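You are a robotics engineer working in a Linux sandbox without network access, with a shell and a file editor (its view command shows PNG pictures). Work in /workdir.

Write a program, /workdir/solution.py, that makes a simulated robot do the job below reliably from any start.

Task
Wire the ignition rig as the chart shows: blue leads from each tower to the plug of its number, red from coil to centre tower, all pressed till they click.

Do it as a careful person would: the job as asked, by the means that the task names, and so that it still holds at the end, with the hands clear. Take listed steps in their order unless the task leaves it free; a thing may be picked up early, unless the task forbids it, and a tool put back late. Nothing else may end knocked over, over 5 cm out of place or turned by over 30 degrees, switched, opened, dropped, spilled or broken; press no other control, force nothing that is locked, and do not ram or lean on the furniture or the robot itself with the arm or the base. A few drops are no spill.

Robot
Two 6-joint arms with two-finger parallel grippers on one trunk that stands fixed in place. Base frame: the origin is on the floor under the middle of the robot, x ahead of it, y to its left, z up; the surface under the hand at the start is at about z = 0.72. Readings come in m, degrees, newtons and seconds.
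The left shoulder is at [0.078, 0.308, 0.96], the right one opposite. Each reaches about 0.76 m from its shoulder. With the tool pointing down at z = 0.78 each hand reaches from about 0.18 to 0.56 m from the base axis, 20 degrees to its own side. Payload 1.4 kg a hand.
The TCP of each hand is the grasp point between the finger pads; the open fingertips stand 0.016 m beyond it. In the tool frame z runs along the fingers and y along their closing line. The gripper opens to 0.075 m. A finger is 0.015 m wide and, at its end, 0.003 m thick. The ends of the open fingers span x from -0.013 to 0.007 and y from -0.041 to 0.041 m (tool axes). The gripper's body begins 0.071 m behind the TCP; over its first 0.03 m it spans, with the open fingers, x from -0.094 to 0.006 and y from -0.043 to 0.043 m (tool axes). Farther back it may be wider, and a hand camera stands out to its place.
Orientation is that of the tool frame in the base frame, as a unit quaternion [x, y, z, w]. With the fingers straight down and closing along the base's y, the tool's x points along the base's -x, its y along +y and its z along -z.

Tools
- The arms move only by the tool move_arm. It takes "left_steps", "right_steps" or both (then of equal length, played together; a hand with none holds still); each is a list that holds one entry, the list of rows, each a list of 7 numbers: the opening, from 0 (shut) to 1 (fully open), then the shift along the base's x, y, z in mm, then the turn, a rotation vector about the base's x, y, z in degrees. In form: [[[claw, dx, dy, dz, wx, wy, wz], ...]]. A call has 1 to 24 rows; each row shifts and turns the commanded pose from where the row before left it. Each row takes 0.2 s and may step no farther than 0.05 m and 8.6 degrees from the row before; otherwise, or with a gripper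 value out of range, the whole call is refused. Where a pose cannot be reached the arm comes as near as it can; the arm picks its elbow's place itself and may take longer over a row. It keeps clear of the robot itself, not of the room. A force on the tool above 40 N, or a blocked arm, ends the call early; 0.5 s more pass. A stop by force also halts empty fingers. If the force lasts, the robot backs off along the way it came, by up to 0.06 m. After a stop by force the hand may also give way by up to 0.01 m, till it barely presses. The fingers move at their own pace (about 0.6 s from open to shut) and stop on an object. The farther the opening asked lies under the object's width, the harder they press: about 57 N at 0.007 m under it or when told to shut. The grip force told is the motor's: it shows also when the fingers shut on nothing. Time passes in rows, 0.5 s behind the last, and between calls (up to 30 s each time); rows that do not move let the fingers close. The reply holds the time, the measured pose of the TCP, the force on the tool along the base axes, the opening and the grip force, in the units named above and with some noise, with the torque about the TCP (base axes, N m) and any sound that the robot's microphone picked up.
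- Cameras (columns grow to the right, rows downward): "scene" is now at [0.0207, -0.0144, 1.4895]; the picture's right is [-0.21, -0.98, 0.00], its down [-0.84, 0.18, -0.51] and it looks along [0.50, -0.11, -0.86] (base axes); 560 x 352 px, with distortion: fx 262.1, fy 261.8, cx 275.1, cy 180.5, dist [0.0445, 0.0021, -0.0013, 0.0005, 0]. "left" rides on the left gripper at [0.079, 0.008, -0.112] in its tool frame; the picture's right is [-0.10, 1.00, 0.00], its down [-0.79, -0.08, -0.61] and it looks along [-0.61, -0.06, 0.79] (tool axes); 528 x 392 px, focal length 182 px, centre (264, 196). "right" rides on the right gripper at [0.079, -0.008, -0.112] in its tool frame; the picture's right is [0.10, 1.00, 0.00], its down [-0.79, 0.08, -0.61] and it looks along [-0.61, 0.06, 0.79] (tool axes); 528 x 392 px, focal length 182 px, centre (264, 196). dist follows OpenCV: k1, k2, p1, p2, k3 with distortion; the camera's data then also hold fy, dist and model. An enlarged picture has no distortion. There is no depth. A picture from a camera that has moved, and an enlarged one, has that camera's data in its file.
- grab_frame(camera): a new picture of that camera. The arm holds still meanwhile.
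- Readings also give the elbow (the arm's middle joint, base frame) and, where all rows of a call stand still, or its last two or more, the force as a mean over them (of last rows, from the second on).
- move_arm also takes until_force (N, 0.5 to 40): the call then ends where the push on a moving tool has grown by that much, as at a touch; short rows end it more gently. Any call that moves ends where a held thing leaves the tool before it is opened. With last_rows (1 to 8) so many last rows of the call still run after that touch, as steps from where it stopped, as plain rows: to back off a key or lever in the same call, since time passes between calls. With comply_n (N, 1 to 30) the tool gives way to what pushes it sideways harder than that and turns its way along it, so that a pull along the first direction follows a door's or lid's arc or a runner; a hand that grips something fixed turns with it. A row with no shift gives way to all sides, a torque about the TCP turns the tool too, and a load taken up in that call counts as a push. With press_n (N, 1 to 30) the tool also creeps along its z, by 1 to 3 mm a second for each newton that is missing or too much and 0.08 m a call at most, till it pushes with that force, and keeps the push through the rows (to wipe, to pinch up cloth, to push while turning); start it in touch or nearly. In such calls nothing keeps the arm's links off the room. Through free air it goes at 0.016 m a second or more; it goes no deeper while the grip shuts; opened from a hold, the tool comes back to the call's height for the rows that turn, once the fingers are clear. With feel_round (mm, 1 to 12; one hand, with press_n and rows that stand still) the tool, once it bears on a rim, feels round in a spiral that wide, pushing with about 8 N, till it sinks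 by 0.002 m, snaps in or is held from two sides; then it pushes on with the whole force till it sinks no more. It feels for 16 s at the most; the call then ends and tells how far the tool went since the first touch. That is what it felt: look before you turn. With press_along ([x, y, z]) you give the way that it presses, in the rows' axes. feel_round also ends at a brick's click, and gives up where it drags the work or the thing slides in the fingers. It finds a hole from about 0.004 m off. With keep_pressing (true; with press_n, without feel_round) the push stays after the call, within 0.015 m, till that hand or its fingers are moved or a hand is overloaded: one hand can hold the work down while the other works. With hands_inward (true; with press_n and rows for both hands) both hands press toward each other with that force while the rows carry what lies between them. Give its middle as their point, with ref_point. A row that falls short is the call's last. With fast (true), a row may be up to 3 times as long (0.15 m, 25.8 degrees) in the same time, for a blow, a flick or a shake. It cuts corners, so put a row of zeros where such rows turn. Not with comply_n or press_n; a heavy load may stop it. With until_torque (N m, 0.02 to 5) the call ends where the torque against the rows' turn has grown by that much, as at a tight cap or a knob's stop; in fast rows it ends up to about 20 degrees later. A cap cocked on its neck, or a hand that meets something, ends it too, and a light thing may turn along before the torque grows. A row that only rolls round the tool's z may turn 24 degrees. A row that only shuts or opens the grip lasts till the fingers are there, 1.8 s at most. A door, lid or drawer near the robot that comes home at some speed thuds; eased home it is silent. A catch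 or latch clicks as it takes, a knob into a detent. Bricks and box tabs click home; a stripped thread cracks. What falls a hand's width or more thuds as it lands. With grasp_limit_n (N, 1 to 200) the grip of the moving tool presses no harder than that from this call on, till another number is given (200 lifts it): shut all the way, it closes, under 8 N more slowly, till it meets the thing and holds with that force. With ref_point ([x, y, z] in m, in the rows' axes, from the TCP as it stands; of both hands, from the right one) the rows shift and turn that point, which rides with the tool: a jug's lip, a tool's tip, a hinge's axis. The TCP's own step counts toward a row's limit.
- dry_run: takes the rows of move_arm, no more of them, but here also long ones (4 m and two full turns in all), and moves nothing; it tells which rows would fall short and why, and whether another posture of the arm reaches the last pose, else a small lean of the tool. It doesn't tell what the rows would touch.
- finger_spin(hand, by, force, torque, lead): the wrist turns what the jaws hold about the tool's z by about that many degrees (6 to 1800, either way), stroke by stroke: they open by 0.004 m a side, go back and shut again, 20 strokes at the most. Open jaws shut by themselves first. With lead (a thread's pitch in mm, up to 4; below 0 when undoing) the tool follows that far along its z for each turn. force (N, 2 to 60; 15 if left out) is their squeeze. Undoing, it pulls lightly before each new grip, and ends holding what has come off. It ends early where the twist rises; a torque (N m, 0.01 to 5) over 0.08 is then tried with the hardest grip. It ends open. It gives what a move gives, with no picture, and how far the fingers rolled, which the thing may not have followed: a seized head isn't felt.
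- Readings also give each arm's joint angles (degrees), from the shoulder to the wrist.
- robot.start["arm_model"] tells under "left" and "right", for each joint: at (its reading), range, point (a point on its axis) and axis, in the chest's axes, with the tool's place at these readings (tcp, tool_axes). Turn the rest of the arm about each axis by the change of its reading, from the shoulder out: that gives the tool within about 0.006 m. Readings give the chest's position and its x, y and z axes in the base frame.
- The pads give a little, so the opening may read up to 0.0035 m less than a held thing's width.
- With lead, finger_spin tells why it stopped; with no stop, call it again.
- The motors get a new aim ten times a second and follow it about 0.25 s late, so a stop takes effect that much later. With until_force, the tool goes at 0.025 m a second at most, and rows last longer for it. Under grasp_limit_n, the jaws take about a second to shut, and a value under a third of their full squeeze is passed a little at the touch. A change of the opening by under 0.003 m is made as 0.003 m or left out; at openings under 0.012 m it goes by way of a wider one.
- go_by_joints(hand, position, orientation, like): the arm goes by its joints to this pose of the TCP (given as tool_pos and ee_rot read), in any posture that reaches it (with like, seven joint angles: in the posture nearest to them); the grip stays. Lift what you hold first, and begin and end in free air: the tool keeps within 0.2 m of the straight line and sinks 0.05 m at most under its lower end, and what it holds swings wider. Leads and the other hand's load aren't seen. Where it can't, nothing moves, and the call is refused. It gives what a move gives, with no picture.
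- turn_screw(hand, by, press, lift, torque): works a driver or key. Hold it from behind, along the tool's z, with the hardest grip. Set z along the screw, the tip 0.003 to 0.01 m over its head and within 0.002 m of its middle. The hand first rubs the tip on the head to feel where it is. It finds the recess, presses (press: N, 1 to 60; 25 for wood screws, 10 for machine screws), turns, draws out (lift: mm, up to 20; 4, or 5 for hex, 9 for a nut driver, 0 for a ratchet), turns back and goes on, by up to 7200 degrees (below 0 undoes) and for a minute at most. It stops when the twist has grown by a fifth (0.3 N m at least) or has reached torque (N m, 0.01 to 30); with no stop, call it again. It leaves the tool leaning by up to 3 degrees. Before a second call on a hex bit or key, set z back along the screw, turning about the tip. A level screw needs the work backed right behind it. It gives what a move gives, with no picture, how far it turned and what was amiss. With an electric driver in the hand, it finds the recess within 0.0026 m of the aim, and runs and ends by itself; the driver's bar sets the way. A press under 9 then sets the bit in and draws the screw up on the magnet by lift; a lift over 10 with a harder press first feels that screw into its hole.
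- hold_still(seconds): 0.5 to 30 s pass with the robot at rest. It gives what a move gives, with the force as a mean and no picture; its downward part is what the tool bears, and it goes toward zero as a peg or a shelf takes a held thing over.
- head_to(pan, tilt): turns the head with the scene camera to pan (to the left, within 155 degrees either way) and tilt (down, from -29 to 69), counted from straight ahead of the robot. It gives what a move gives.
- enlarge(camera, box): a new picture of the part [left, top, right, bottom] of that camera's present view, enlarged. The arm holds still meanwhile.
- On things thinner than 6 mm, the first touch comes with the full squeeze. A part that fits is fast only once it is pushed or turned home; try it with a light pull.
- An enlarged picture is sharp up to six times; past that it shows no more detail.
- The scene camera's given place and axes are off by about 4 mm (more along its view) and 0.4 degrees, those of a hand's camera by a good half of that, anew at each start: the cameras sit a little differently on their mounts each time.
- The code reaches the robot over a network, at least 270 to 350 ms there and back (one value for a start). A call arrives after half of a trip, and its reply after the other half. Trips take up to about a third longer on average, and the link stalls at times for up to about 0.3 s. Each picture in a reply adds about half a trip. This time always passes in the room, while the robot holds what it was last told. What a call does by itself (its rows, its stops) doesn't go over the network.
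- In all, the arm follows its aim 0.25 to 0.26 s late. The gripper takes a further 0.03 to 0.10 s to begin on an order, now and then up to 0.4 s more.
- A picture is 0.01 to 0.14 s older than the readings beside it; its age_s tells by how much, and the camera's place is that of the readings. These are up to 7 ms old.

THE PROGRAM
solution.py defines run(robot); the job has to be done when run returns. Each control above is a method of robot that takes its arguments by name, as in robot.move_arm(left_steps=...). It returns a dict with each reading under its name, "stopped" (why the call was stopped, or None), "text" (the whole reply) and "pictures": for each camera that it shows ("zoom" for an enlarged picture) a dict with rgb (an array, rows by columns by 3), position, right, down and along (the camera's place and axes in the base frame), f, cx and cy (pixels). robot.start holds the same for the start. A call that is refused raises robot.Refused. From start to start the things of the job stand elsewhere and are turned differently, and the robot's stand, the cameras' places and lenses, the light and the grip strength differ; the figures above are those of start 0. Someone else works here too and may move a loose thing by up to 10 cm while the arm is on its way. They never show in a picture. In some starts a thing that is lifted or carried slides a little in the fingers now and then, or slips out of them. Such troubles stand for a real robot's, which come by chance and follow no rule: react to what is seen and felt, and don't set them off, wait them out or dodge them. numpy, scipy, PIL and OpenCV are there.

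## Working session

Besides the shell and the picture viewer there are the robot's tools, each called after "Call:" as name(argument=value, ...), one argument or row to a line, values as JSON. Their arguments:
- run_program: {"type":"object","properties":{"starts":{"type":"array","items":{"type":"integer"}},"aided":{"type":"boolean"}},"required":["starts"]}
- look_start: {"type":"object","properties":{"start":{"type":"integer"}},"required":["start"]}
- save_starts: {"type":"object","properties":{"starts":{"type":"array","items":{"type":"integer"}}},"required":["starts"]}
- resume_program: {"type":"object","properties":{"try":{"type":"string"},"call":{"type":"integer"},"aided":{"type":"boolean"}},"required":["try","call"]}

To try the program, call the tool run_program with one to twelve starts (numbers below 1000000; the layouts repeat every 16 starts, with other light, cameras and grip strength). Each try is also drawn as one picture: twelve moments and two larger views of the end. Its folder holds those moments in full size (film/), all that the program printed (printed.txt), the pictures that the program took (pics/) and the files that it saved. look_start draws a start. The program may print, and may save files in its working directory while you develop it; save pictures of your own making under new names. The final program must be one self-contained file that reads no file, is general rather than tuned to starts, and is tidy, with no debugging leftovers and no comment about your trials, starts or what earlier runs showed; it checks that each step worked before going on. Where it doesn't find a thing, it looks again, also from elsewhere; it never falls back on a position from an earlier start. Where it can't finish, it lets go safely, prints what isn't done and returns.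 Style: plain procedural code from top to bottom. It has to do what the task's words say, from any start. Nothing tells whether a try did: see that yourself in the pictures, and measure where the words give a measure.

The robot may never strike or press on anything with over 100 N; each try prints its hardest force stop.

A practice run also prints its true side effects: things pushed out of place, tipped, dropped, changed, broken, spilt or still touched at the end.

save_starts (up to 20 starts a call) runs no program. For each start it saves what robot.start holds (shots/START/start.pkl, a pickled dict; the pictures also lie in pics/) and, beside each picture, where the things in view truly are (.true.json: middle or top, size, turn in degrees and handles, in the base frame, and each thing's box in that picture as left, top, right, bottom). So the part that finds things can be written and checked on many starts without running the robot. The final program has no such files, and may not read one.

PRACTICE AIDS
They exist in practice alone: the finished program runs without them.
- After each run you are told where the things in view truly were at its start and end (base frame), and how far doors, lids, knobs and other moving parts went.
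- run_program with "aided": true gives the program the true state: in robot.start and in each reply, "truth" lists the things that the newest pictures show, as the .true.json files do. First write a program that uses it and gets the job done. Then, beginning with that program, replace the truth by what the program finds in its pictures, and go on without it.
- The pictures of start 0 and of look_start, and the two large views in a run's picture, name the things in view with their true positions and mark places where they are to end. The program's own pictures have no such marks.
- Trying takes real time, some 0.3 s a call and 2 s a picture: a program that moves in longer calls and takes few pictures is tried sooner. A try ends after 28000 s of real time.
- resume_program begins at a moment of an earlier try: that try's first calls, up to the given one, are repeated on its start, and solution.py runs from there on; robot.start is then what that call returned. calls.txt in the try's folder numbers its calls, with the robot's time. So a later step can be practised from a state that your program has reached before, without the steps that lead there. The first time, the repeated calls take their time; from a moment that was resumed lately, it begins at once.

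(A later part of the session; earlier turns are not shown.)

View /workdir/v/a.png

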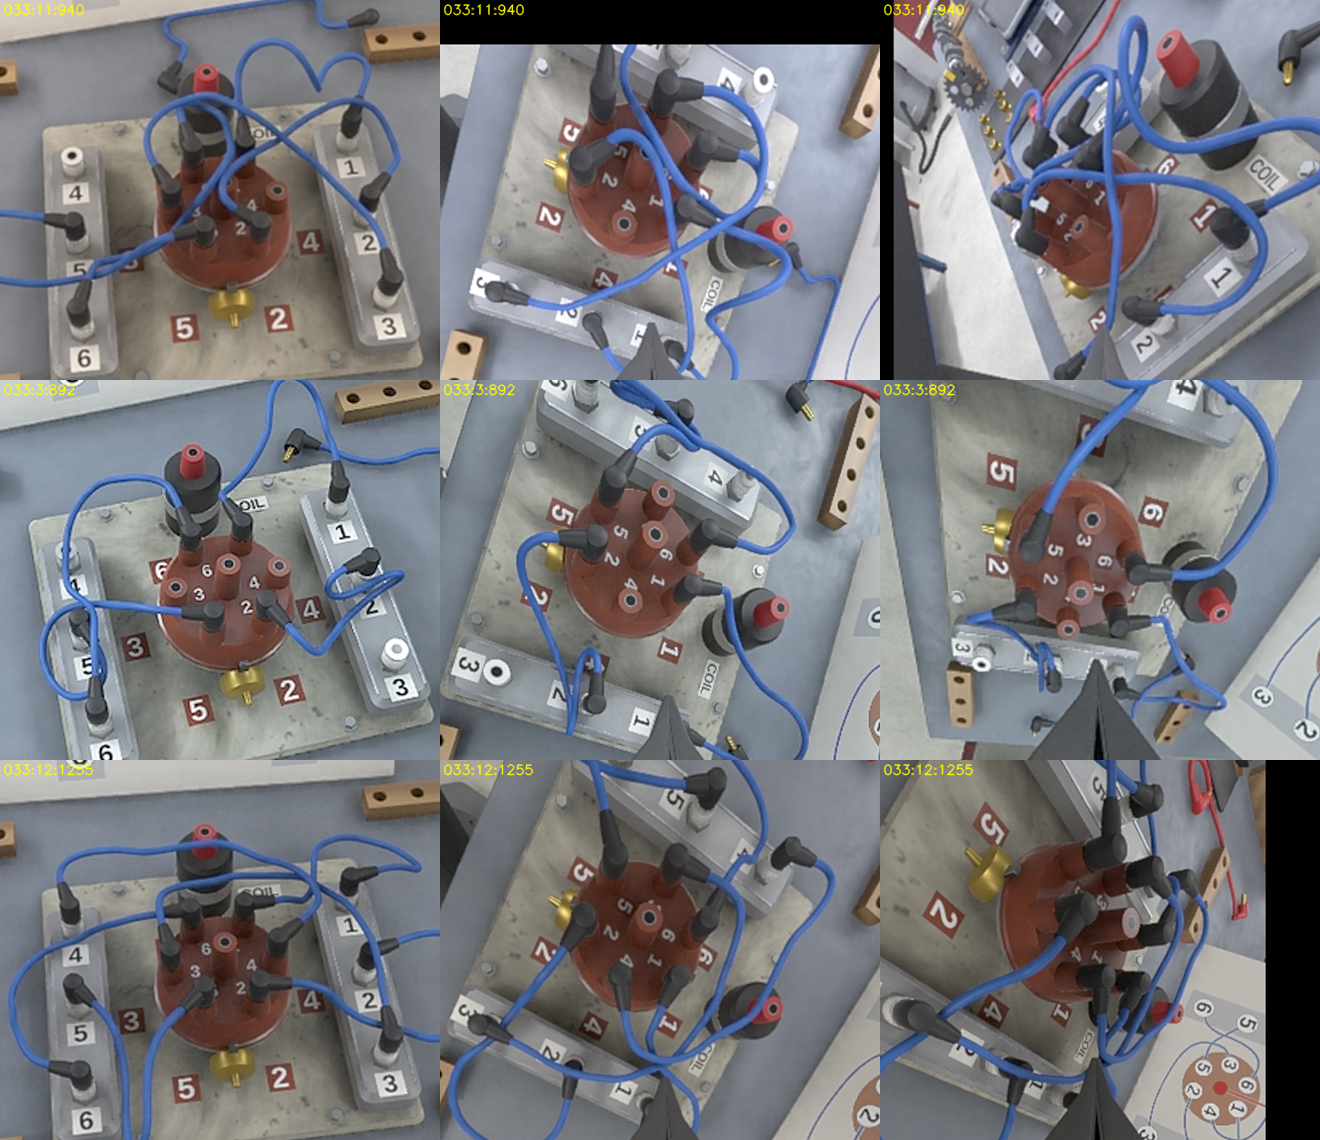

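```bash
cd /workdir && ls && wc -l src/*.py
```

```text
ba0.py
ba1.pkl
ba1.py
ba2.pkl
ba2.py
ba3.py
ba4.py
chk.py
col0.py
dev.py
ed.py
ed32.py
ed32b.py
ed33.py
ed34.py
ed35.py
ed36.py
ed37.py
ed38.py
ed39.py
ed40.py
edit1.py
edit2.py
edit3.py
edit4.py
edit5.py
lg.sh
lg2.sh
lg3.sh
lib.py
mk.sh
mont.py
ortho.py
pics
rig0.npy
runs
shots
solution.py
solution_033.py
src
src_020
src_023
src_026
src_029
src_030
src_031
src_032
src_033
src_034
src_035
start0
t1.py
t10.py
t11.py
t12.py
t13.py
t14.py
t15.py
t16.py
t17.py
t18.py
t19.py
t2.py
t20.py
t21.py
t22.py
t23.py
t24.py
t25.py
t26.py
t27.py
t28.py
t29.py
t3.py
t30.py
t31.py
t32.py
t33.py
t34.py
t35.py
t36.py
t37.py
t38.py
t39.py
t4.py
t40.py
t41.py
t42.py
t43.py
t44.py
t45.py
t46.py
t47.py
t48.py
t49.py
t49_0136.pkl
t49_2457.pkl
t49a.txt
t49b.txt
t5.py
t50.py
t51.py
t52.py
t53.py
t54.py
t55.py
t56.py
t57.py
t58.py
t59.py
t6.pkl
t6.py
t60.py
t61.py
t62.py
t63.py
t64.py
t65.py
t65a.txt
t65b.txt
t66.py
t67.py
t68.py
t69.py
t7.py
t70.py
t71.py
t72.py
t73.py
t74.py
t75.py
t76.py
t77.py
t78.py
t79.py
t8.py
t80.py
t81.py
t82.py
t83.py
t84.py
t85.pkl
t85.py
t86.py
t87.py
t88.py
t89.pkl
t89.py
t9.py
t90.pkl
t90.py
t91.py
t92.py
t93.py
tip0.py
tm.py
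v
    80 src/base.py
    66 src/dev_tail.py
    15 src/e1.py
    19 src/e10.py
    33 src/e11.py
    11 src/e12.py
    21 src/e13.py
     2 src/e14.py
    28 src/e15.py
    22 src/e16.py
    82 src/e17.py
    18 src/e18.py
     7 src/e19.py
    31 src/e2.py
    12 src/e20.py
    22 src/e3.py
    35 src/e4.py
    33 src/e5.py
    15 src/e6.py
    22 src/e7.py
    51 src/e8.py
    39 src/e9.py
   287 src/p1_head.py
   298 src/p2_cam.py
   263 src/p3_move.py
   234 src/p4_see.py
   229 src/p5_trace.py
   159 src/p6_pick.py
   148 src/p7_plan.py
   445 src/p8_air.py
   384 src/p9_seat.py
   118 src/p9_swing.py
   197 src/p9_wire.py
  3426 total
```

```bash
cd /workdir && cat src/p9_wire.py
```

```text
# ---------------------------------------------------------------- the job

JOBS = [(("tower %d" % n, "plug %d" % n), "blue") for n in (1, 2, 5, 6, 3, 4)] + [(("coil", "centre tower"), "red")]
TRIES = 30
PATCH = np.array([0.2, 0.15])


def colour_at(name):
    return "red" if name in ("coil", "centre tower") else "blue"


def loose_cable(view, colour):
    """The places on the bench where a scene picture shows cable of a colour that is not plugged."""
    seen = at_height(view, loose_pixels(view, colour, S.strands), TABLE_Z + 0.01)
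    return seen[bench_distance(seen) > -0.04]


def patch_to_search(plan, searched):
    """The middle of the patch with the most loose cable, above all where the next lead will lie, and the least searched."""
    rest(*SIDE)
    view = look("scene", carry(rig_pose(), [[x, y, TABLE_Z] for x in (-0.2, 0.35) for y in (-0.4, 0.45)]), 0.0)
    seen = {colour: loose_cable(view, colour) for colour in ("blue", "red")}
    S.loose = np.vstack(list(seen.values()))
    if len(S.in_the_way) and not searched:
        return np.r_[S.in_the_way[:, :2].mean(0), TABLE_Z + 0.005]
    places = to_rig(seen[plan.colour])[:, :2]
    weight = 1 + 8 * on_rig(seen[plan.colour]) * (not searched) + (places[:, 1] * SOCKETS[plan.names[1]][1] > 0)
    centres = np.array([(x, y) for x in np.arange(-0.04, 0.2, 0.03) for y in np.arange(-0.26, 0.29, 0.03)])
    amount = np.exp(-(((places - centres[:, None]) / (0.8 * PATCH)) ** 4).sum(-1)) @ weight + 30 * np.abs(centres[:, 1])
    for place in searched:
        amount = amount * (1 - 0.5 * np.exp(-(norm(centres - to_rig(place)[:2]) / 0.15) ** 2))
    return carry(rig_pose(), np.r_[centres[amount.argmax()], TABLE_Z + 0.005])


def fetch(plan):
    """Pick a loose lead up by its cable, moving aside what lies on it. Gives the hand that holds it, or None."""
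    searched = []
    for _ in range(8):
        searched.append(patch_to_search(plan, searched))
        pick = pick_from(searched[-1], PATCH, plan.colour)
        say('pick', to_rig(searched[-1]), pick and (pick.hand, pick.colour))
        if pick:
            S.in_the_way = np.zeros((0, 3))
        if pick and pick.colour == plan.colour:
            weigh_loops(plan)
            return pick.hand
        if pick:
            S.moved_aside += 1
            searched.pop()
            if hoist(pick.hand):
                lay_down(pick.hand)
            else:
                let_go(pick.hand, TAKE_OPENING)
    return None


def inspect():
    """Look the rig over: strike off the sockets that are seen to be empty, and trace the plugged cables."""
    hand = max(SIDE, key=lambda hand: SIDE[hand] * rig_pose()[1, 3])
    rest(OTHER[hand])
    views = survey(hand, carry(rig_pose(), [0.02, 0.0, 0.79]), [0.2, 0.2])
    ridges = {colour: [ridge(view, colour) for view in views] for colour in ("blue", "red")}
    lines = [np.zeros((0, 3))]
    for name, B in list(S.plugged.items()):
        if max(find_hole(view, socket_place(name), 0.004)[1] for view in views) > 0.38:
            say('EMPTY', name)
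            del S.plugged[name]
            S.pops = max(S.pops - 1, 0)
            continue
        options = seated(name, tail_heading(B) + np.radians(np.arange(-45, 46, 5)))
        stubs = carry(options, TAIL_END - np.outer([0.002, 0.005, 0.008], [1, 0, 0]))
        B = S.plugged[name] = options[cable_score(views, ridges[colour_at(name)], stubs).mean(1).argmax()]
        lines.append(trace_from_boot(views, ridges[colour_at(name)], B))
    S.strands = np.vstack(lines)
    keep('rig', views)
    say('inspect', [6 * len(l) - 6 for l in lines[1:]])


def press_loose():
    """After a pop that nothing explains, press the plugged boots again till the loose one has clicked."""
    for name, B in list(S.plugged.items())[::-1]:
        if S.pops > 0:
            hand = min(SIDE, key=lambda hand: pressing_pose(hand, name, B)[0])
            rest(OTHER[hand])
            clicked = press_home(hand, name, colour_at(name), B)
            if clicked is None:
                del S.plugged[name]
            S.pops -= clicked is not False
    S.pops = 0


def raise_lead(hand):
    """Lift the lead that a hand holds and hold it up. Gives False where it is caught on something."""
    if not hoist(hand):
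        return False
    present(hand, -S.held[hand][:3, 0] if hand in S.held else np.zeros(3))
    return True


def mend_grip(hand, plan, anchor):
    """Change a grip with which a boot cannot be seated; where that has not helped, put the lead down."""
    plan.regrips = (plan.regrips + 1) % 4
    plan.failed = {name: 0.6 * cost for name, cost in plan.failed.items()}
    if plan.regrips == 0:
        put_down(hand, anchor)
    elif anchor is None and tool(hand)[2, 3] < 1.15 and not raise_lead(hand):
        let_go(hand, TAKE_OPENING)
    else:
        regrip(hand, plan, anchor)


def wire(names, colour):
    """Put in one lead, starting afresh from whatever state a mishap leaves. Gives whether it is in."""
    plan, S.missed, S.tangles = make_plan(names, colour), [], 0
    for _ in range(TRIES):
        for hand in [hand for hand in S.held if not holds_boot(hand)]:
            say('lost', hand, opening(hand))
            let_go(hand, TAKE_OPENING)
        home = [name for name in names if name in S.plugged]
        checkpoint(names=names)
        if len(home) == 2:
            return True
        if len(S.held) == 1 and best_seating(plan).anew:
            mend_grip(next(iter(S.held)), plan, S.plugged[home[0]] if home else None)
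        elif len(home) + len(S.held) == 2:
            seat_boot(plan)
        elif home:
            unplug(home[0], colour)
        else:
            holder = next(iter(S.held), None) or fetch(plan)
            if holder is None:
                break
            trouble = "lost" if tool(holder)[2, 3] < 1.15 and not raise_lead(holder) else take_boot(holder, plan)
            say('take', trouble)
            if trouble == "lost":
                let_go(holder, TAKE_OPENING)
            elif trouble:
                lay_down(holder)
    return False


def set_up(robot):
    begin(robot)
    rest(*SIDE)
    if not find_rig():
        return False
    find_chart()
    choose_rests()
    calibrated = []
    for hand in SIDE:
        calibrated.append(calibrate_arm(hand) or calibrate_arm(hand))
        rest(hand)
    say('set up', calibrated, S.calibration[:4], np.round(S.chart, 3))
    return all(calibrated)


def open_jobs():
    return [(names, colour) for names, colour in JOBS if not all(name in S.plugged for name in names)]


def free_hands():
    """Put down whatever the hands hold."""
    holders = list(S.held) or [hand for hand in SIDE if holds_cable(hand)]
    for hand in holders[1:]:
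        let_go(hand, TAKE_OPENING)
    for hand in holders[:1]:
        if len(S.plugged) % 2:
            let_go(hand, TAKE_OPENING)
        else:
            lay_down(hand)


def wire_all():
    for _ in range(3):
        for names, colour in open_jobs():
            say('JOB', names)
            if not wire(names, colour):
                say('JOB FAILED')
                free_hands()
            inspect()
            press_loose()


def run(robot):
    try:
        if set_up(robot):
            wire_all()
        else:
            print("The rig could not be found and measured.")
    except robot.Refused as refusal:
        print("The robot refused a call:", refusal)
        free_hands()
    rest(*SIDE)
    for names, colour in open_jobs():
        print("Not done: the %s lead from %s to %s." % (colour, *names))
```

```bash
cd /workdir && cp -r src src_036 && cat src/p1_head.py src/p3_move.py
```

```text
"""Wire the ignition rig: six blue leads from tower to plug, the red one from coil to centre tower.

For each lead one hand lifts it off the bench by its cable. The other hand takes a dangling boot
along its pin, the first hand then takes the second boot likewise, and each hand presses its boot
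into its socket. Lengths are in metres and angles in radians unless said otherwise.
"""
from itertools import combinations, permutations
from types import SimpleNamespace

import cv2
import numpy as np
from scipy import ndimage
from scipy.optimize import least_squares
from scipy.spatial import cKDTree
from scipy.spatial.transform import Rotation

cv2.setNumThreads(1)

# ---------------------------------------------------------------- the robot

SIDE = {"left": 1.0, "right": -1.0}
OTHER = {"left": "right", "right": "left"}
JOINT_LOW = np.radians([-100, -88, 22, -88, 2, -118])
JOINT_HIGH = np.radians([100, 118, 170, 88, 178, 118])
TCP_FROM_WRIST = np.array([0.044, 0.0, 0.1663])
FULL_OPENING = 0.075
UP = np.array([0.0, 0.0, 1.0])
# Balls that wrap a finger: x, y (outward from its pad), z, radius.
FINGER_BALLS = np.array([
    [0.001, 0.0015, 0.0125, 0.0037], [-0.004, 0.0015, 0.0125, 0.0037],
    [0.001, 0.003, 0.004, 0.005], [-0.008, 0.003, 0.004, 0.005],
    [0.000, 0.004, -0.007, 0.007], [-0.013, 0.004, -0.007, 0.007],
    [-0.002, 0.006, -0.021, 0.009], [-0.020, 0.006, -0.021, 0.009],
    [-0.005, 0.009, -0.038, 0.012], [-0.033, 0.009, -0.038, 0.012],
    [-0.008, 0.012, -0.058, 0.015], [-0.041, 0.012, -0.058, 0.015], [-0.074, 0.012, -0.062, 0.015]])
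# Balls that wrap the gripper's body, its motors, the camera and its bracket (tool frame).
HAND_BALLS = np.array(
    [[x, y, -0.085, 0.018] for x in (-0.009, -0.044, -0.079) for y in (-0.028, 0.0, 0.028)]
    + [[-0.044, 0.0, z, 0.034] for z in (-0.115, -0.145, -0.175)]
    + [[0.088, 0.0, -0.123, 0.021], [0.052, 0.0, -0.126, 0.013], [0.018, 0.0, -0.126, 0.013]])

# ---------------------------------------------------------------- the bench, in the rig's frame
# The origin is on the floor under the cap's middle and x points at the coil.

TABLE_Z = 0.72
SOCKETS = {"centre tower": (0.0, 0.0, 0.845), "coil": (0.118, 0.0, 0.833)}
for _place, _number in enumerate((1, 4, 2, 5, 3, 6)):  # the firing order, clockwise
    _angle = np.radians(-30 - 60 * _place)
    SOCKETS["tower %d" % _number] = (0.042 * np.cos(_angle), 0.042 * np.sin(_angle), 0.825)
    SOCKETS["plug %d" % _number] = (0.075 - 0.075 * ((_number - 1) % 3), -0.12 if _number < 4 else 0.12, 0.789)
SOCKETS = {name: np.array(place) for name, place in SOCKETS.items()}
RACK_HOLES = np.array([[x, y, 0.742] for x in (-0.109, 0.211)
                       for y in (0.301, 0.263, 0.225, 0.187, -0.187, -0.225, -0.263)])
LANDMARKS = np.vstack([list(SOCKETS.values()), RACK_HOLES])
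TABLE = (-0.167, 0.55, -0.335, 1.3)
# Boxes (x from, x to, y from, y to, top) and upright cylinders (x, y, radius, top).
BOXES = np.array([
    TABLE + (TABLE_Z,), (-0.12, 0.152, -0.15, 0.15, 0.728),
    (-0.112, 0.098, 0.098, 0.142, 0.762), (-0.112, 0.098, -0.142, -0.098, 0.762),
    (-0.122, -0.096, 0.171, 0.317, 0.742), (0.198, 0.224, 0.171, 0.317, 0.742),
    (-0.122, -0.096, -0.279, -0.171, 0.742), (0.198, 0.224, -0.279, -0.171, 0.742),
    (-0.092, -0.05, -0.02, 0.02, 0.765),
    (-0.12, 0.18, 0.355, 0.48, 0.725), (-0.11, 0.17, 0.37, 0.47, 0.76),
    (-0.14, 0.18, 0.5, 1.3, 0.85), (0.19, 0.55, 0.45, 1.3, 0.93), (0.27, 0.55, 0.47, 1.3, 1.1)])
CYLINDERS = np.array([(0.0, 0.0, 0.06, 0.798), (0.0, 0.0, 0.045, 0.806), (0.118, 0.0, 0.027, 0.812)]
                     + [(x, y, 0.0095, z) for x, y, z in SOCKETS.values()])
CHART_LEAN = 0.22
CHART_HEIGHT = 0.34

S = SimpleNamespace()  # all that the program knows about the present run


# ---------------------------------------------------------------- geometry

def unit(v):
    v = np.asarray(v, float)
    return v / np.maximum(np.linalg.norm(v, axis=-1, keepdims=True), 1e-12)


def norm(v):
    return np.linalg.norm(v, axis=-1)


def dot(a, b):
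    return (np.asarray(a) * b).sum(-1)


def turn(axis, angle):
    """Rotation matrices about the coordinate axis 0, 1 or 2."""
    angle = np.asarray(angle, float)
    i, j = (axis + 1) % 3, (axis + 2) % 3
    R = np.zeros(angle.shape + (3, 3))
    R[..., axis, axis] = 1
    R[..., i, i] = R[..., j, j] = np.cos(angle)
    R[..., j, i] = np.sin(angle)
    R[..., i, j] = -R[..., j, i]
    return R


def rotation(vector):
    return Rotation.from_rotvec(vector).as_matrix()


def rotvec(R):
    return Rotation.from_matrix(R).as_rotvec()


def pose(R, p):
    R, p = np.asarray(R, float), np.asarray(p, float)
    T = np.zeros(np.broadcast_shapes(R.shape[:-2], p.shape[:-1]) + (4, 4))
    T[..., :3, :3], T[..., :3, 3], T[..., 3, 3] = R, p, 1
    return T


def frame(z, x, p):
    """Pose at p with the given z axis and with its x axis as near to x as can be."""
    z = unit(z)
    x = unit(x - dot(x, z)[..., None] * z)
    x, z = np.broadcast_arrays(x, z)
    return pose(np.stack([x, np.cross(z, x), z], -1), p)


def inverse(T):
    R = np.swapaxes(T[..., :3, :3], -1, -2)
    return pose(R, -(R @ T[..., :3, 3:])[..., 0])


def carry(T, points):
    """Points given in the frame T, expressed in the frame that T is given in."""
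    points = np.asarray(points, float)
    if points.ndim == 1:
        return T[..., :3, :3] @ points + T[..., :3, 3]
    return points @ np.swapaxes(T[..., :3, :3], -1, -2) + T[..., None, :3, 3]


def shifted(T, shift):
    return pose(T[..., :3, :3], T[..., :3, 3] + shift)


def nudge(six):
    return pose(rotation(six[3:]), six[:3])


def heading(angle):
    return np.stack([np.cos(angle), np.sin(angle), np.zeros_like(angle)], -1)


def arm_chain(hand, q):
    """Tool pose, and the places of shoulder, elbow, wrist and wrist motor, for joint angles q."""
    s = SIDE[hand]
    R = turn(2, -s * q[..., 0])
    shoulder = np.array([0.06, 0.3 * s, 0.96]) + R @ [0.02, 0, 0]
    R = R @ turn(1, q[..., 1])
    elbow = shoulder + R @ [0, 0, 0.264]
    R = R @ turn(1, q[..., 2] - np.pi / 2)
    wrist = elbow + R @ [0.245, 0, 0.06]
    R = R @ turn(1, q[..., 3])
    centre = wrist + R @ [0.074, 0, 0]
    motor = centre + R @ [0, 0, 0.05]
    R = R @ turn(2, s * (q[..., 4] - np.pi / 2)) @ turn(0, -s * q[..., 5]) @ turn(1, np.pi / 2)
    return pose(R, centre + R @ TCP_FROM_WRIST), shoulder, elbow, wrist, motor


def forward(hand, q):
    return arm_chain(hand, q)[0]


def gravity_load(hand, q):
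    """Rough torques (N m) that the arm's own weight puts on its joints."""
    T, _, elbow, wrist, motor = arm_chain(hand, q[..., None, :] + 1e-4 * np.eye(7, 6))
    energy = 9.8 * (1.25 * elbow + 0.7 * wrist + 0.35 * motor + carry(T, [-0.024, 0, -0.12]))[..., 2]
    return (energy[..., 6:] - energy[..., :6]) / 1e-4


def joints_for(hand, T):
    """Joint angles that put the tool at T; NaN where it is out of reach."""
    s = SIDE[hand]
    R = T[..., :3, :3]
    w = T[..., :3, 3] - R @ TCP_FROM_WRIST - [0.06, 0.3 * s, 0.96]
    bearing = np.arctan2(w[..., 1], w[..., 0])
    M = turn(2, -bearing) @ R @ turn(1, -np.pi / 2)
    yaw = np.arcsin(np.clip(M[..., 1, 0], -1, 1))
    pitch = np.arctan2(-M[..., 2, 0], M[..., 0, 0])
    roll = np.arctan2(-M[..., 1, 2], M[..., 1, 1])
    out = np.hypot(w[..., 0], w[..., 1]) - 0.02 - 0.074 * np.cos(pitch)
    up = w[..., 2] + 0.074 * np.sin(pitch)
    upper, fore = 0.264, np.hypot(0.245, 0.06)
    c = (out ** 2 + up ** 2 - upper ** 2 - fore ** 2) / (2 * upper * fore)
    bend = np.arccos(np.where(np.abs(c) <= 1, c, np.nan))
    q2 = np.arctan2(out, up) - np.arctan2(fore * np.sin(bend), upper + fore * np.cos(bend))
    q3 = bend + np.arctan2(0.06, 0.245)
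    return np.stack([-s * bearing, q2, q3, pitch - q2 - q3 + np.pi / 2, np.pi / 2 + s * yaw, -s * roll], -1)


def joint_room(hand, q):
    """How far the true joint angles q are from an end stop or from turning over backward; negative where out of reach."""
    read = q - S.calibration[OFFSETS[hand]]
    slope = read[..., 1] + read[..., 2]
    ahead = 0.264 * np.sin(read[..., 1]) + 0.245 * np.sin(slope) - 0.06 * np.cos(slope) + 0.074 * np.sin(slope + read[..., 3])
    return np.nan_to_num(np.minimum(np.minimum(read - JOINT_LOW, JOINT_HIGH - read).min(-1), 4 * (ahead - 0.06)), nan=-9.0)


# ---------------------------------------------------------------- clearances

def hand_balls(opening):
    finger = FINGER_BALLS + [0, opening / 2, 0, 0]
    return np.vstack([finger, finger * [1, -1, 1, 1], HAND_BALLS])


def arm_balls(hand, q, opening):
    """Centres and radii of balls that wrap hand and arm; the fingers come first."""
    T, shoulder, elbow, wrist, motor = arm_chain(hand, q)
    balls = hand_balls(opening)
    links = [motor, wrist] + [elbow + t * (wrist - elbow) for t in (0.75, 0.5, 0.25, 0.0)]
    links += [shoulder + t * (elbow - shoulder) for t in (0.7, 0.4)]
    centres = np.concatenate([carry(T, balls[:, :3]), np.stack(links, -2)], -2)
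    return centres, np.r_[balls[:, 3], 0.042, 0.048, 0.045, 0.045, 0.05, 0.06, 0.05, 0.05]


def body_balls(hand, q):
    """The balls of an arm without those of its fingers."""
    centres, radii = arm_balls(hand, q, 0.0)
    return centres[..., 2 * len(FINGER_BALLS):, :], radii[2 * len(FINGER_BALLS):]


def box_distance(dx, dy, dz):
    outside = np.sqrt(np.maximum(dx, 0) ** 2 + np.maximum(dy, 0) ** 2 + np.maximum(dz, 0) ** 2)
    return outside + np.minimum(np.maximum(np.maximum(dx, dy), dz), 0)


def bench_distance(points):
    """Signed distance from base-frame points to the bench and all that stands on it."""
    x, y, z = np.moveaxis(to_rig(points).astype(np.float32), -1, 0)
    d = np.full(x.shape, 1.0, np.float32)
    for x0, x1, y0, y1, top in BOXES.astype(np.float32):
        d = np.minimum(d, box_distance(np.maximum(x0 - x, x - x1), np.maximum(y0 - y, y - y1), z - top))
    near = (np.abs(x - 0.02) < 0.22) & (np.abs(y) < 0.22) & (z < 0.96)
    xn, yn, zn = x[near][:, None], y[near][:, None], z[near][:, None]
    posts = np.vstack([CYLINDERS] + [np.r_[SOCKETS[name][:2], 0.009, SOCKETS[name][2] + 0.025] for name in S.plugged])
    radial = np.hypot(xn - posts[:, 0], yn - posts[:, 1]) - posts[:, 2]
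    d[near] = np.minimum(d[near], box_distance(radial, -1.0, zn - posts[:, 3]).min(-1))
    cx, cy, yaw, half = S.chart
    ahead = (x - cx) * np.cos(yaw) + (y - cy) * np.sin(yaw)
    aside = (y - cy) * np.cos(yaw) - (x - cx) * np.sin(yaw)
    front = (z - TABLE_Z) * np.sin(CHART_LEAN) - ahead * np.cos(CHART_LEAN)
    return np.minimum(d, box_distance(front, np.abs(aside) - half, z - TABLE_Z - CHART_HEIGHT))


def trunk_distance(points):
    """Signed distance to the plate that carries the arms and to the camera's mast."""
    x, y, z = np.moveaxis(points, -1, 0)
    plate = box_distance(np.abs(x - 0.035) - 0.12, np.abs(y) - 0.41, np.abs(z - 0.86) - 0.04)
    return np.minimum(plate, np.hypot(x + 0.03, y) - 0.08)


def room_gaps(hand, q, opening):
    """Gap between each ball of the arm and the fixed things."""
    centres, radii = arm_balls(hand, q, opening)
    d = np.minimum(bench_distance(centres), trunk_distance(centres)) - radii
    d[..., -2:] = np.maximum(d[..., -2:], 0.05)
    own = norm(centres[..., :-8, None, :] - centres[..., None, -2:, :]).min(-1) - radii[:-8] - 0.045
    d[..., :-8] = np.minimum(d[..., :-8], own)
    return d


def arms_gap(hand, q, opening, other_q, other_opening, leeway=0.0):
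    """Smallest gap between the two arms, both where they are and where the robot reads them to be.

    Where the fingers are meant to meet, their tips count as thinner by the leeway.
    """
    gaps = []
    for part in (0, 1):
        a, ra = arm_balls(hand, q - part * S.calibration[OFFSETS[hand]], opening)
        b, rb = arm_balls(OTHER[hand], other_q - part * S.calibration[OFFSETS[OTHER[hand]]], other_opening)
        for radii in (ra, rb):
            radii[:2 * len(FINGER_BALLS)] -= leeway * (1 + 2 * part) * np.tile(1 + FINGER_BALLS[:, 2] / 0.08, 2)
        square = dot(a, a)[..., :, None] + dot(b, b)[..., None, :] - 2 * a @ np.swapaxes(b, -1, -2)
        gaps.append((np.sqrt(np.maximum(square, 0)) - ra[:, None] - rb).min((-1, -2)))
    return np.minimum(*gaps)


def sight_gap(eye, target, centres, radii):
    """By how much the balls miss the line of sight from eye to target."""
    eye, span = np.asarray(eye)[..., None, :], (np.asarray(target) - eye)[..., None, :]
    t = np.clip(dot(centres - eye, span) / dot(span, span), 0, 1)
    return (norm(centres - eye - t[..., None] * span) - radii).min(-1)


# ---------------------------------------------------------------- moving

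USUAL_REST = np.radians([-40.0, -20.0, 100.0, 60.0, 90.0, 0.0])


def take_readings(reply):
    S.last = reply
    S.read = {hand: pose(Rotation.from_quat(reply[hand + "_ee_rot"]).as_matrix(), reply[hand + "_tool_pos"]) for hand in SIDE}


def call(name, **arguments):
    reply = getattr(S.robot, name)(**arguments)
    if "time_s" in reply:
        take_readings(reply)
    S.clicks += "snap" in str(reply.get("heard"))
    S.pops += "pop" in str(reply.get("heard"))
    return reply


def read_pose(hand):
    return S.read[hand]


def joints(hand):
    """The true joint angles of an arm."""
    q = joints_for(hand, read_pose(hand))
    if np.isnan(q).any():
        q = np.radians(S.last[hand + "_joint angles"])[[0, 1, 3, 4, 5, 6]]
    return q + joint_error(hand, gravity_load(hand, q), S.calibration)


def tool(hand):
    """The true pose of a hand's tool."""
    return forward(hand, joints(hand))


def opening(hand):
    return S.last[hand + "_opening"]


def as_read(hand, q):
    """The tool's pose as the robot reads it at the true joint angles q."""
    return forward(hand, q - joint_error(hand, gravity_load(hand, q - S.calibration[OFFSETS[hand]]), S.calibration))


def play(paths, origin=None, **options):
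    """Send each hand through its list of poses (as read), one to a row. Gives the reason for a stop, or None.

    The rows start from the measured pose, or from origin where the robot is known to aim elsewhere.
    """
    length = max(len(path) for path in paths.values())
    steps = {}
    for hand, path in paths.items():
        poses = np.array([read_pose(hand) if origin is None else origin] + list(path) + [path[-1]] * (length - len(path)))
        shifts = np.diff(poses[:, :3, 3], axis=0) * 1000
        turns = np.degrees(rotvec(poses[1:, :3, :3] @ np.swapaxes(poses[:-1, :3, :3], -1, -2)))
        claw = np.full((length, 1), np.clip(S.claw[hand] / FULL_OPENING, 0, 1))
        steps[hand + "_steps"] = np.hstack([claw, shifts, turns])
    parts = 1 + np.max([np.maximum(norm(rows[:, 1:4]) / 45, norm(rows[:, 4:]) / 8) for rows in steps.values()], 0).astype(int)
    for key, rows in steps.items():
        steps[key] = np.repeat(np.c_[rows[:, 0], rows[:, 1:] / parts[:, None]], parts, 0).round(4).tolist()
    for first in range(0, parts.sum(), 24):
        reply = call("move_arm", **{key: [rows[first:first + 24]] for key, rows in steps.items()}, **options)
        if reply["stopped"]:
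            return reply["stopped"]
    return None


def stay(hand, rows=1, **options):
    return play({hand: [read_pose(hand)] * rows}, **options)


def wait(seconds):
    call("hold_still", seconds=max(0.5, seconds))


def set_grip(hand, width, **options):
    S.claw[hand] = width
    stay(hand, **options)


def eased(count):
    """Fractions of a way for so many rows, slow at both ends."""
    t = np.arange(1, count + 1) / count
    return 0.4 * t + 0.6 * t * t * (3 - 2 * t)


def between(A, B, fractions):
    """Poses on the straight way from A to B."""
    t = np.asarray(fractions)[:, None]
    return pose(rotation(t * rotvec(B[:3, :3] @ A[:3, :3].T)) @ A[:3, :3], A[:3, 3] + t * (B[:3, 3] - A[:3, 3]))


def glide(goals, speed=0.1, **options):
    """Move the tools in straight lines to true poses."""
    ways = {hand: (read_pose(hand), as_read(hand, joints_for(hand, T))) for hand, T in goals.items()}
    if any(np.isnan(B).any() for _, B in ways.values()):
        return "out of reach"
    count = max(max(norm(B[:3, 3] - A[:3, 3]) / (0.2 * speed), norm(rotvec(B[:3, :3] @ A[:3, :3].T)) / min(0.1, 1.2 * speed))
                for A, B in ways.values())
    return play({hand: between(A, B, eased(int(count) + 1)) for hand, (A, B) in ways.items()}, **options)


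def settle(hand, T, point=np.zeros(3), tolerance=0.001, tries=4):
    """Correct the aim until a point of the tool has come to rest where the true pose T has it."""
    goal = as_read(hand, joints_for(hand, T))
    if np.isnan(goal).any():
        return False
    for attempt in range(tries + 1):
        now = read_pose(hand)
        shift, twist = carry(goal, point) - carry(now, point), rotvec(goal[:3, :3] @ now[:3, :3].T)
        if norm(shift) < tolerance and norm(twist) < 0.035:
            return True
        if attempt == tries or norm(shift) > 0.03 or norm(twist) > 0.25:
            return False
        R = rotation(0.5 * twist) @ now[:3, :3]
        if play({hand: [pose(R, carry(now, point) + 0.7 * shift - R @ point)]}):
            return False


def reach_for(hand, q, places, point=np.zeros(3)):
    """The joint angles q with shoulder and elbow changed so that a point of the tool comes to the places."""
    q = q.copy()
    for _ in range(4):
        p = carry(forward(hand, q[:, None] + 1e-4 * np.eye(4, 6) * [1, 1, 1, 0, 0, 0]), point)
        J = (p[:, :3] - p[:, 3:]) / 1e-4
        q[:, :3] += np.linalg.solve(J @ np.swapaxes(J, 1, 2) + 1e-4 * np.eye(3), J @ (places - p[:, 3])[..., None])[..., 0]
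    return q


def way_points(way, step, straight):
    """Configurations of both arms (rows of 2 x 6 angles) on a way through the given ones."""
    pieces = [np.linspace(a, b, int(np.abs(b - a).max() / step) + 2) for a, b in zip(way, way[1:])]
    for piece in pieces if straight else []:
        for k, hand in enumerate(SIDE):
            piece[:, k] = reach_for(hand, piece[:, k], np.linspace(*forward(hand, piece[[0, -1], k])[:, :3, 3], len(piece)))
    return np.concatenate([pieces[0][:1]] + [piece[1:] for piece in pieces])


def strand_gap(hand, q, width):
    """Gap between an arm and the cables that are already plugged."""
    if not len(S.strands):
        return np.ones(q.shape[:-1])
    centres, radii = arm_balls(hand, q, width)
    return (cKDTree(S.strands).query(centres, distance_upper_bound=0.12)[0].clip(max=1) - radii).min(-1)


def way_lack(way, moving, extra):
    """How much room a way of both arms lacks, beyond what its two ends lack."""
    q = way_points(way, 0.07, extra is not None)
    width = {hand: max(opening(hand), S.claw[hand]) for hand in SIDE}
    gaps = [1.5 * (arms_gap("left", q[:, 0], width["left"], q[:, 1], width["right"]) - 0.03)]
    for k, hand in enumerate(SIDE):
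        if hand in moving:
            gaps.append(room_gaps(hand, q[:, k], width[hand]).min(-1) - 0.035)
            gaps.append(strand_gap(hand, q[:, k], width[hand]) - 0.02)
            gaps.append(0.3 * np.minimum(joint_room(hand, q[:, k]), q[:, k, 2] - 0.3) - 0.01)
    if extra:
        gaps += list(extra(dict(zip(SIDE, (q[:, 0], q[:, 1])))))
    gaps, gone = np.array(gaps), np.r_[0, np.cumsum(np.abs(np.diff(q, axis=0)).max((1, 2)))]
    allowed = np.minimum(0, np.minimum(gaps[:, :1] + 0.05 * gone, gaps[:, -1:] + 0.05 * (gone[-1] - gone)))
    lack = np.maximum(allowed - gaps - 0.004, 0)
    return lack.max() + lack.sum(0).mean()


def find_way(start, end, moving, extra):
    """The least lack of room on a way from start to end, and the configurations of both arms on that way."""
    free = np.array([[hand in moving] for hand in SIDE])
    best = trial = (way_lack([start, end], moving, extra), [start, end])
    for attempt in range(600):
        if best[0] <= 0.00002 * max(attempt - 50, 0):
            break
        phase = attempt % 150
        if phase < 35 or len(trial[1]) == 2:
            spread = 0.1 + 0.014 * min(phase, 35)
            vias = [start + (t + S.random.normal(0, spread / 3, (2, 1))) * (end - start) - [0, spread, spread / 2, 0, 0, 0]
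                    + S.random.normal(0, spread, (2, 6)) for t in ((0.5,) if attempt < 14 else (0.25, 0.75))]
        else:
            vias = [q + S.random.normal(0, S.random.uniform(0.05, 0.35), (2, 6)) * (S.random.random((2, 6)) < 0.4) for q in trial[1][1:-1]]
        way = [start] + [np.where(free, np.clip(q, JOINT_LOW + 0.1, JOINT_HIGH - 0.1), start) for q in vias] + [end]
        lack = way_lack(way, moving, extra)
        if lack < trial[0] or phase == 0:
            trial = (lack, way)
        best = min(best, trial, key=lambda found: found[0])
    for _ in range(25 * (len(best[1]) > 2)):  # shorten the detour
        way = np.array(best[1])
        way[1:-1] += S.random.uniform(0, 0.3, (1, 2, 6)) * (np.linspace(start, end, len(way)) - way)[1:-1]
        best = min((way_lack(way, moving, extra), way), best, key=lambda found: found[0])
    say('   way', attempt, round(best[0], 3)) if attempt > 60 else 0
    return best


def travel(goals, speed=0.2, extra=None, most_lack=0.02, **options):
    """Move to true joint angles on a way that keeps clear of things, and back again if something bars it.

    With a load, extra(q) gives its gaps, and the TCPs go in straight pieces.
    """
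    start = np.array([joints(hand) for hand in SIDE])
    end = np.array([goals.get(hand, start[k]) for k, hand in enumerate(SIDE)])
    lack, way = (np.inf, None) if np.isnan(end).any() else find_way(start, end, goals, extra)
    if lack > most_lack:
        S.trail = (np.array([start, start]), list(goals))
        return False
    S.trail = (way_points(way, 0.005, extra is not None), list(goals))
    if run_along(*S.trail, speed, **options):
        return all(norm(joints(hand) - q) < 0.3 for hand, q in goals.items())
    S.stops += 1
    retrace()
    return False


def run_along(q, hands, speed, **options):
    """Move the hands through densely spaced configurations. Gives whether they got to the end."""
    poses = {hand: as_read(hand, q[:, k]) for k, hand in enumerate(SIDE) if hand in hands}
    cost = np.max([np.maximum(norm(np.diff(T[:, :3, 3], axis=0)) / (0.2 * min(speed, 0.17)),
                              norm(rotvec(T[1:, :3, :3] @ np.swapaxes(T[:-1, :3, :3], -1, -2))) / min(0.1, 0.8 * speed))
                   for T in poses.values()], 0)
    cost = np.r_[0, np.cumsum(cost)]
    rows = np.minimum(np.searchsorted(cost, eased(int(cost[-1]) + 2) * cost[-1] - 1e-9), len(q) - 1)
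    return not play({hand: T[rows] for hand, T in poses.items()}, **options)


def retrace():
    """Go back along the last way, which frees whatever was caught on it."""
    q, hands = S.trail
    reached = norm(q - [joints(hand) for hand in SIDE]).sum(1).argmin()
    say('retrace', reached, len(q))
    return run_along(q[max(reached, 1)::-1], hands, 0.1)


def choose_rests():
    """For each arm a high posture that leaves the scene camera a free view of the bench."""
    bench = carry(rig_pose(), [[x, y, 0.73] for x in (-0.14, 0.05, 0.3) for y in np.arange(-0.33, 0.4, 0.06)])
    for hand in SIDE:
        q = np.clip(USUAL_REST + S.random.normal(0, 0.3, (400, 6)) * [1.3, 0.6, 1, 1, 0.5, 0], JOINT_LOW + 0.15, JOINT_HIGH - 0.15)
        q = q[(room_gaps(hand, q, FULL_OPENING).min(-1) > 0.045) & (q[:, 1] > -0.65)]
        centres, radii = arm_balls(hand, q, FULL_OPENING)
        gap = sight_gap(camera_now("scene")[:3, 3], bench, centres[:, None], radii).min(-1)
        S.rest[hand] = q[(np.minimum(gap, 0.02) - 0.02 * norm(q - USUAL_REST)).argmax()]


def rest(*hands):
    return all([travel({hand: S.rest[hand]}) for hand in hands if norm(joints(hand) - S.rest[hand]) > 0.1])


def begin(robot):
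    S.robot = robot
    take_readings(robot.start)
    S.random = np.random.default_rng(0)
    S.calibration = np.zeros(len(CALIBRATION_SPREAD))
    S.calibration[0] = 0.5
    S.covariance = np.diag(CALIBRATION_SPREAD ** 2)
    S.claw = {hand: FULL_OPENING for hand in SIDE}
    S.rest = {hand: USUAL_REST for hand in SIDE}
    S.hand_view = make_view("left", robot.start["pictures"]["left"])
    S.chart = (0.23, 0.0, 0.0, 0.3)
    S.plugged = {}
    S.held = {}
    S.clicks = S.pops = S.stops = S.tangles = 0
    S.missed = []
    S.strands = S.loose = S.in_the_way = np.zeros((0, 3))
    S.moved_aside = 0
```

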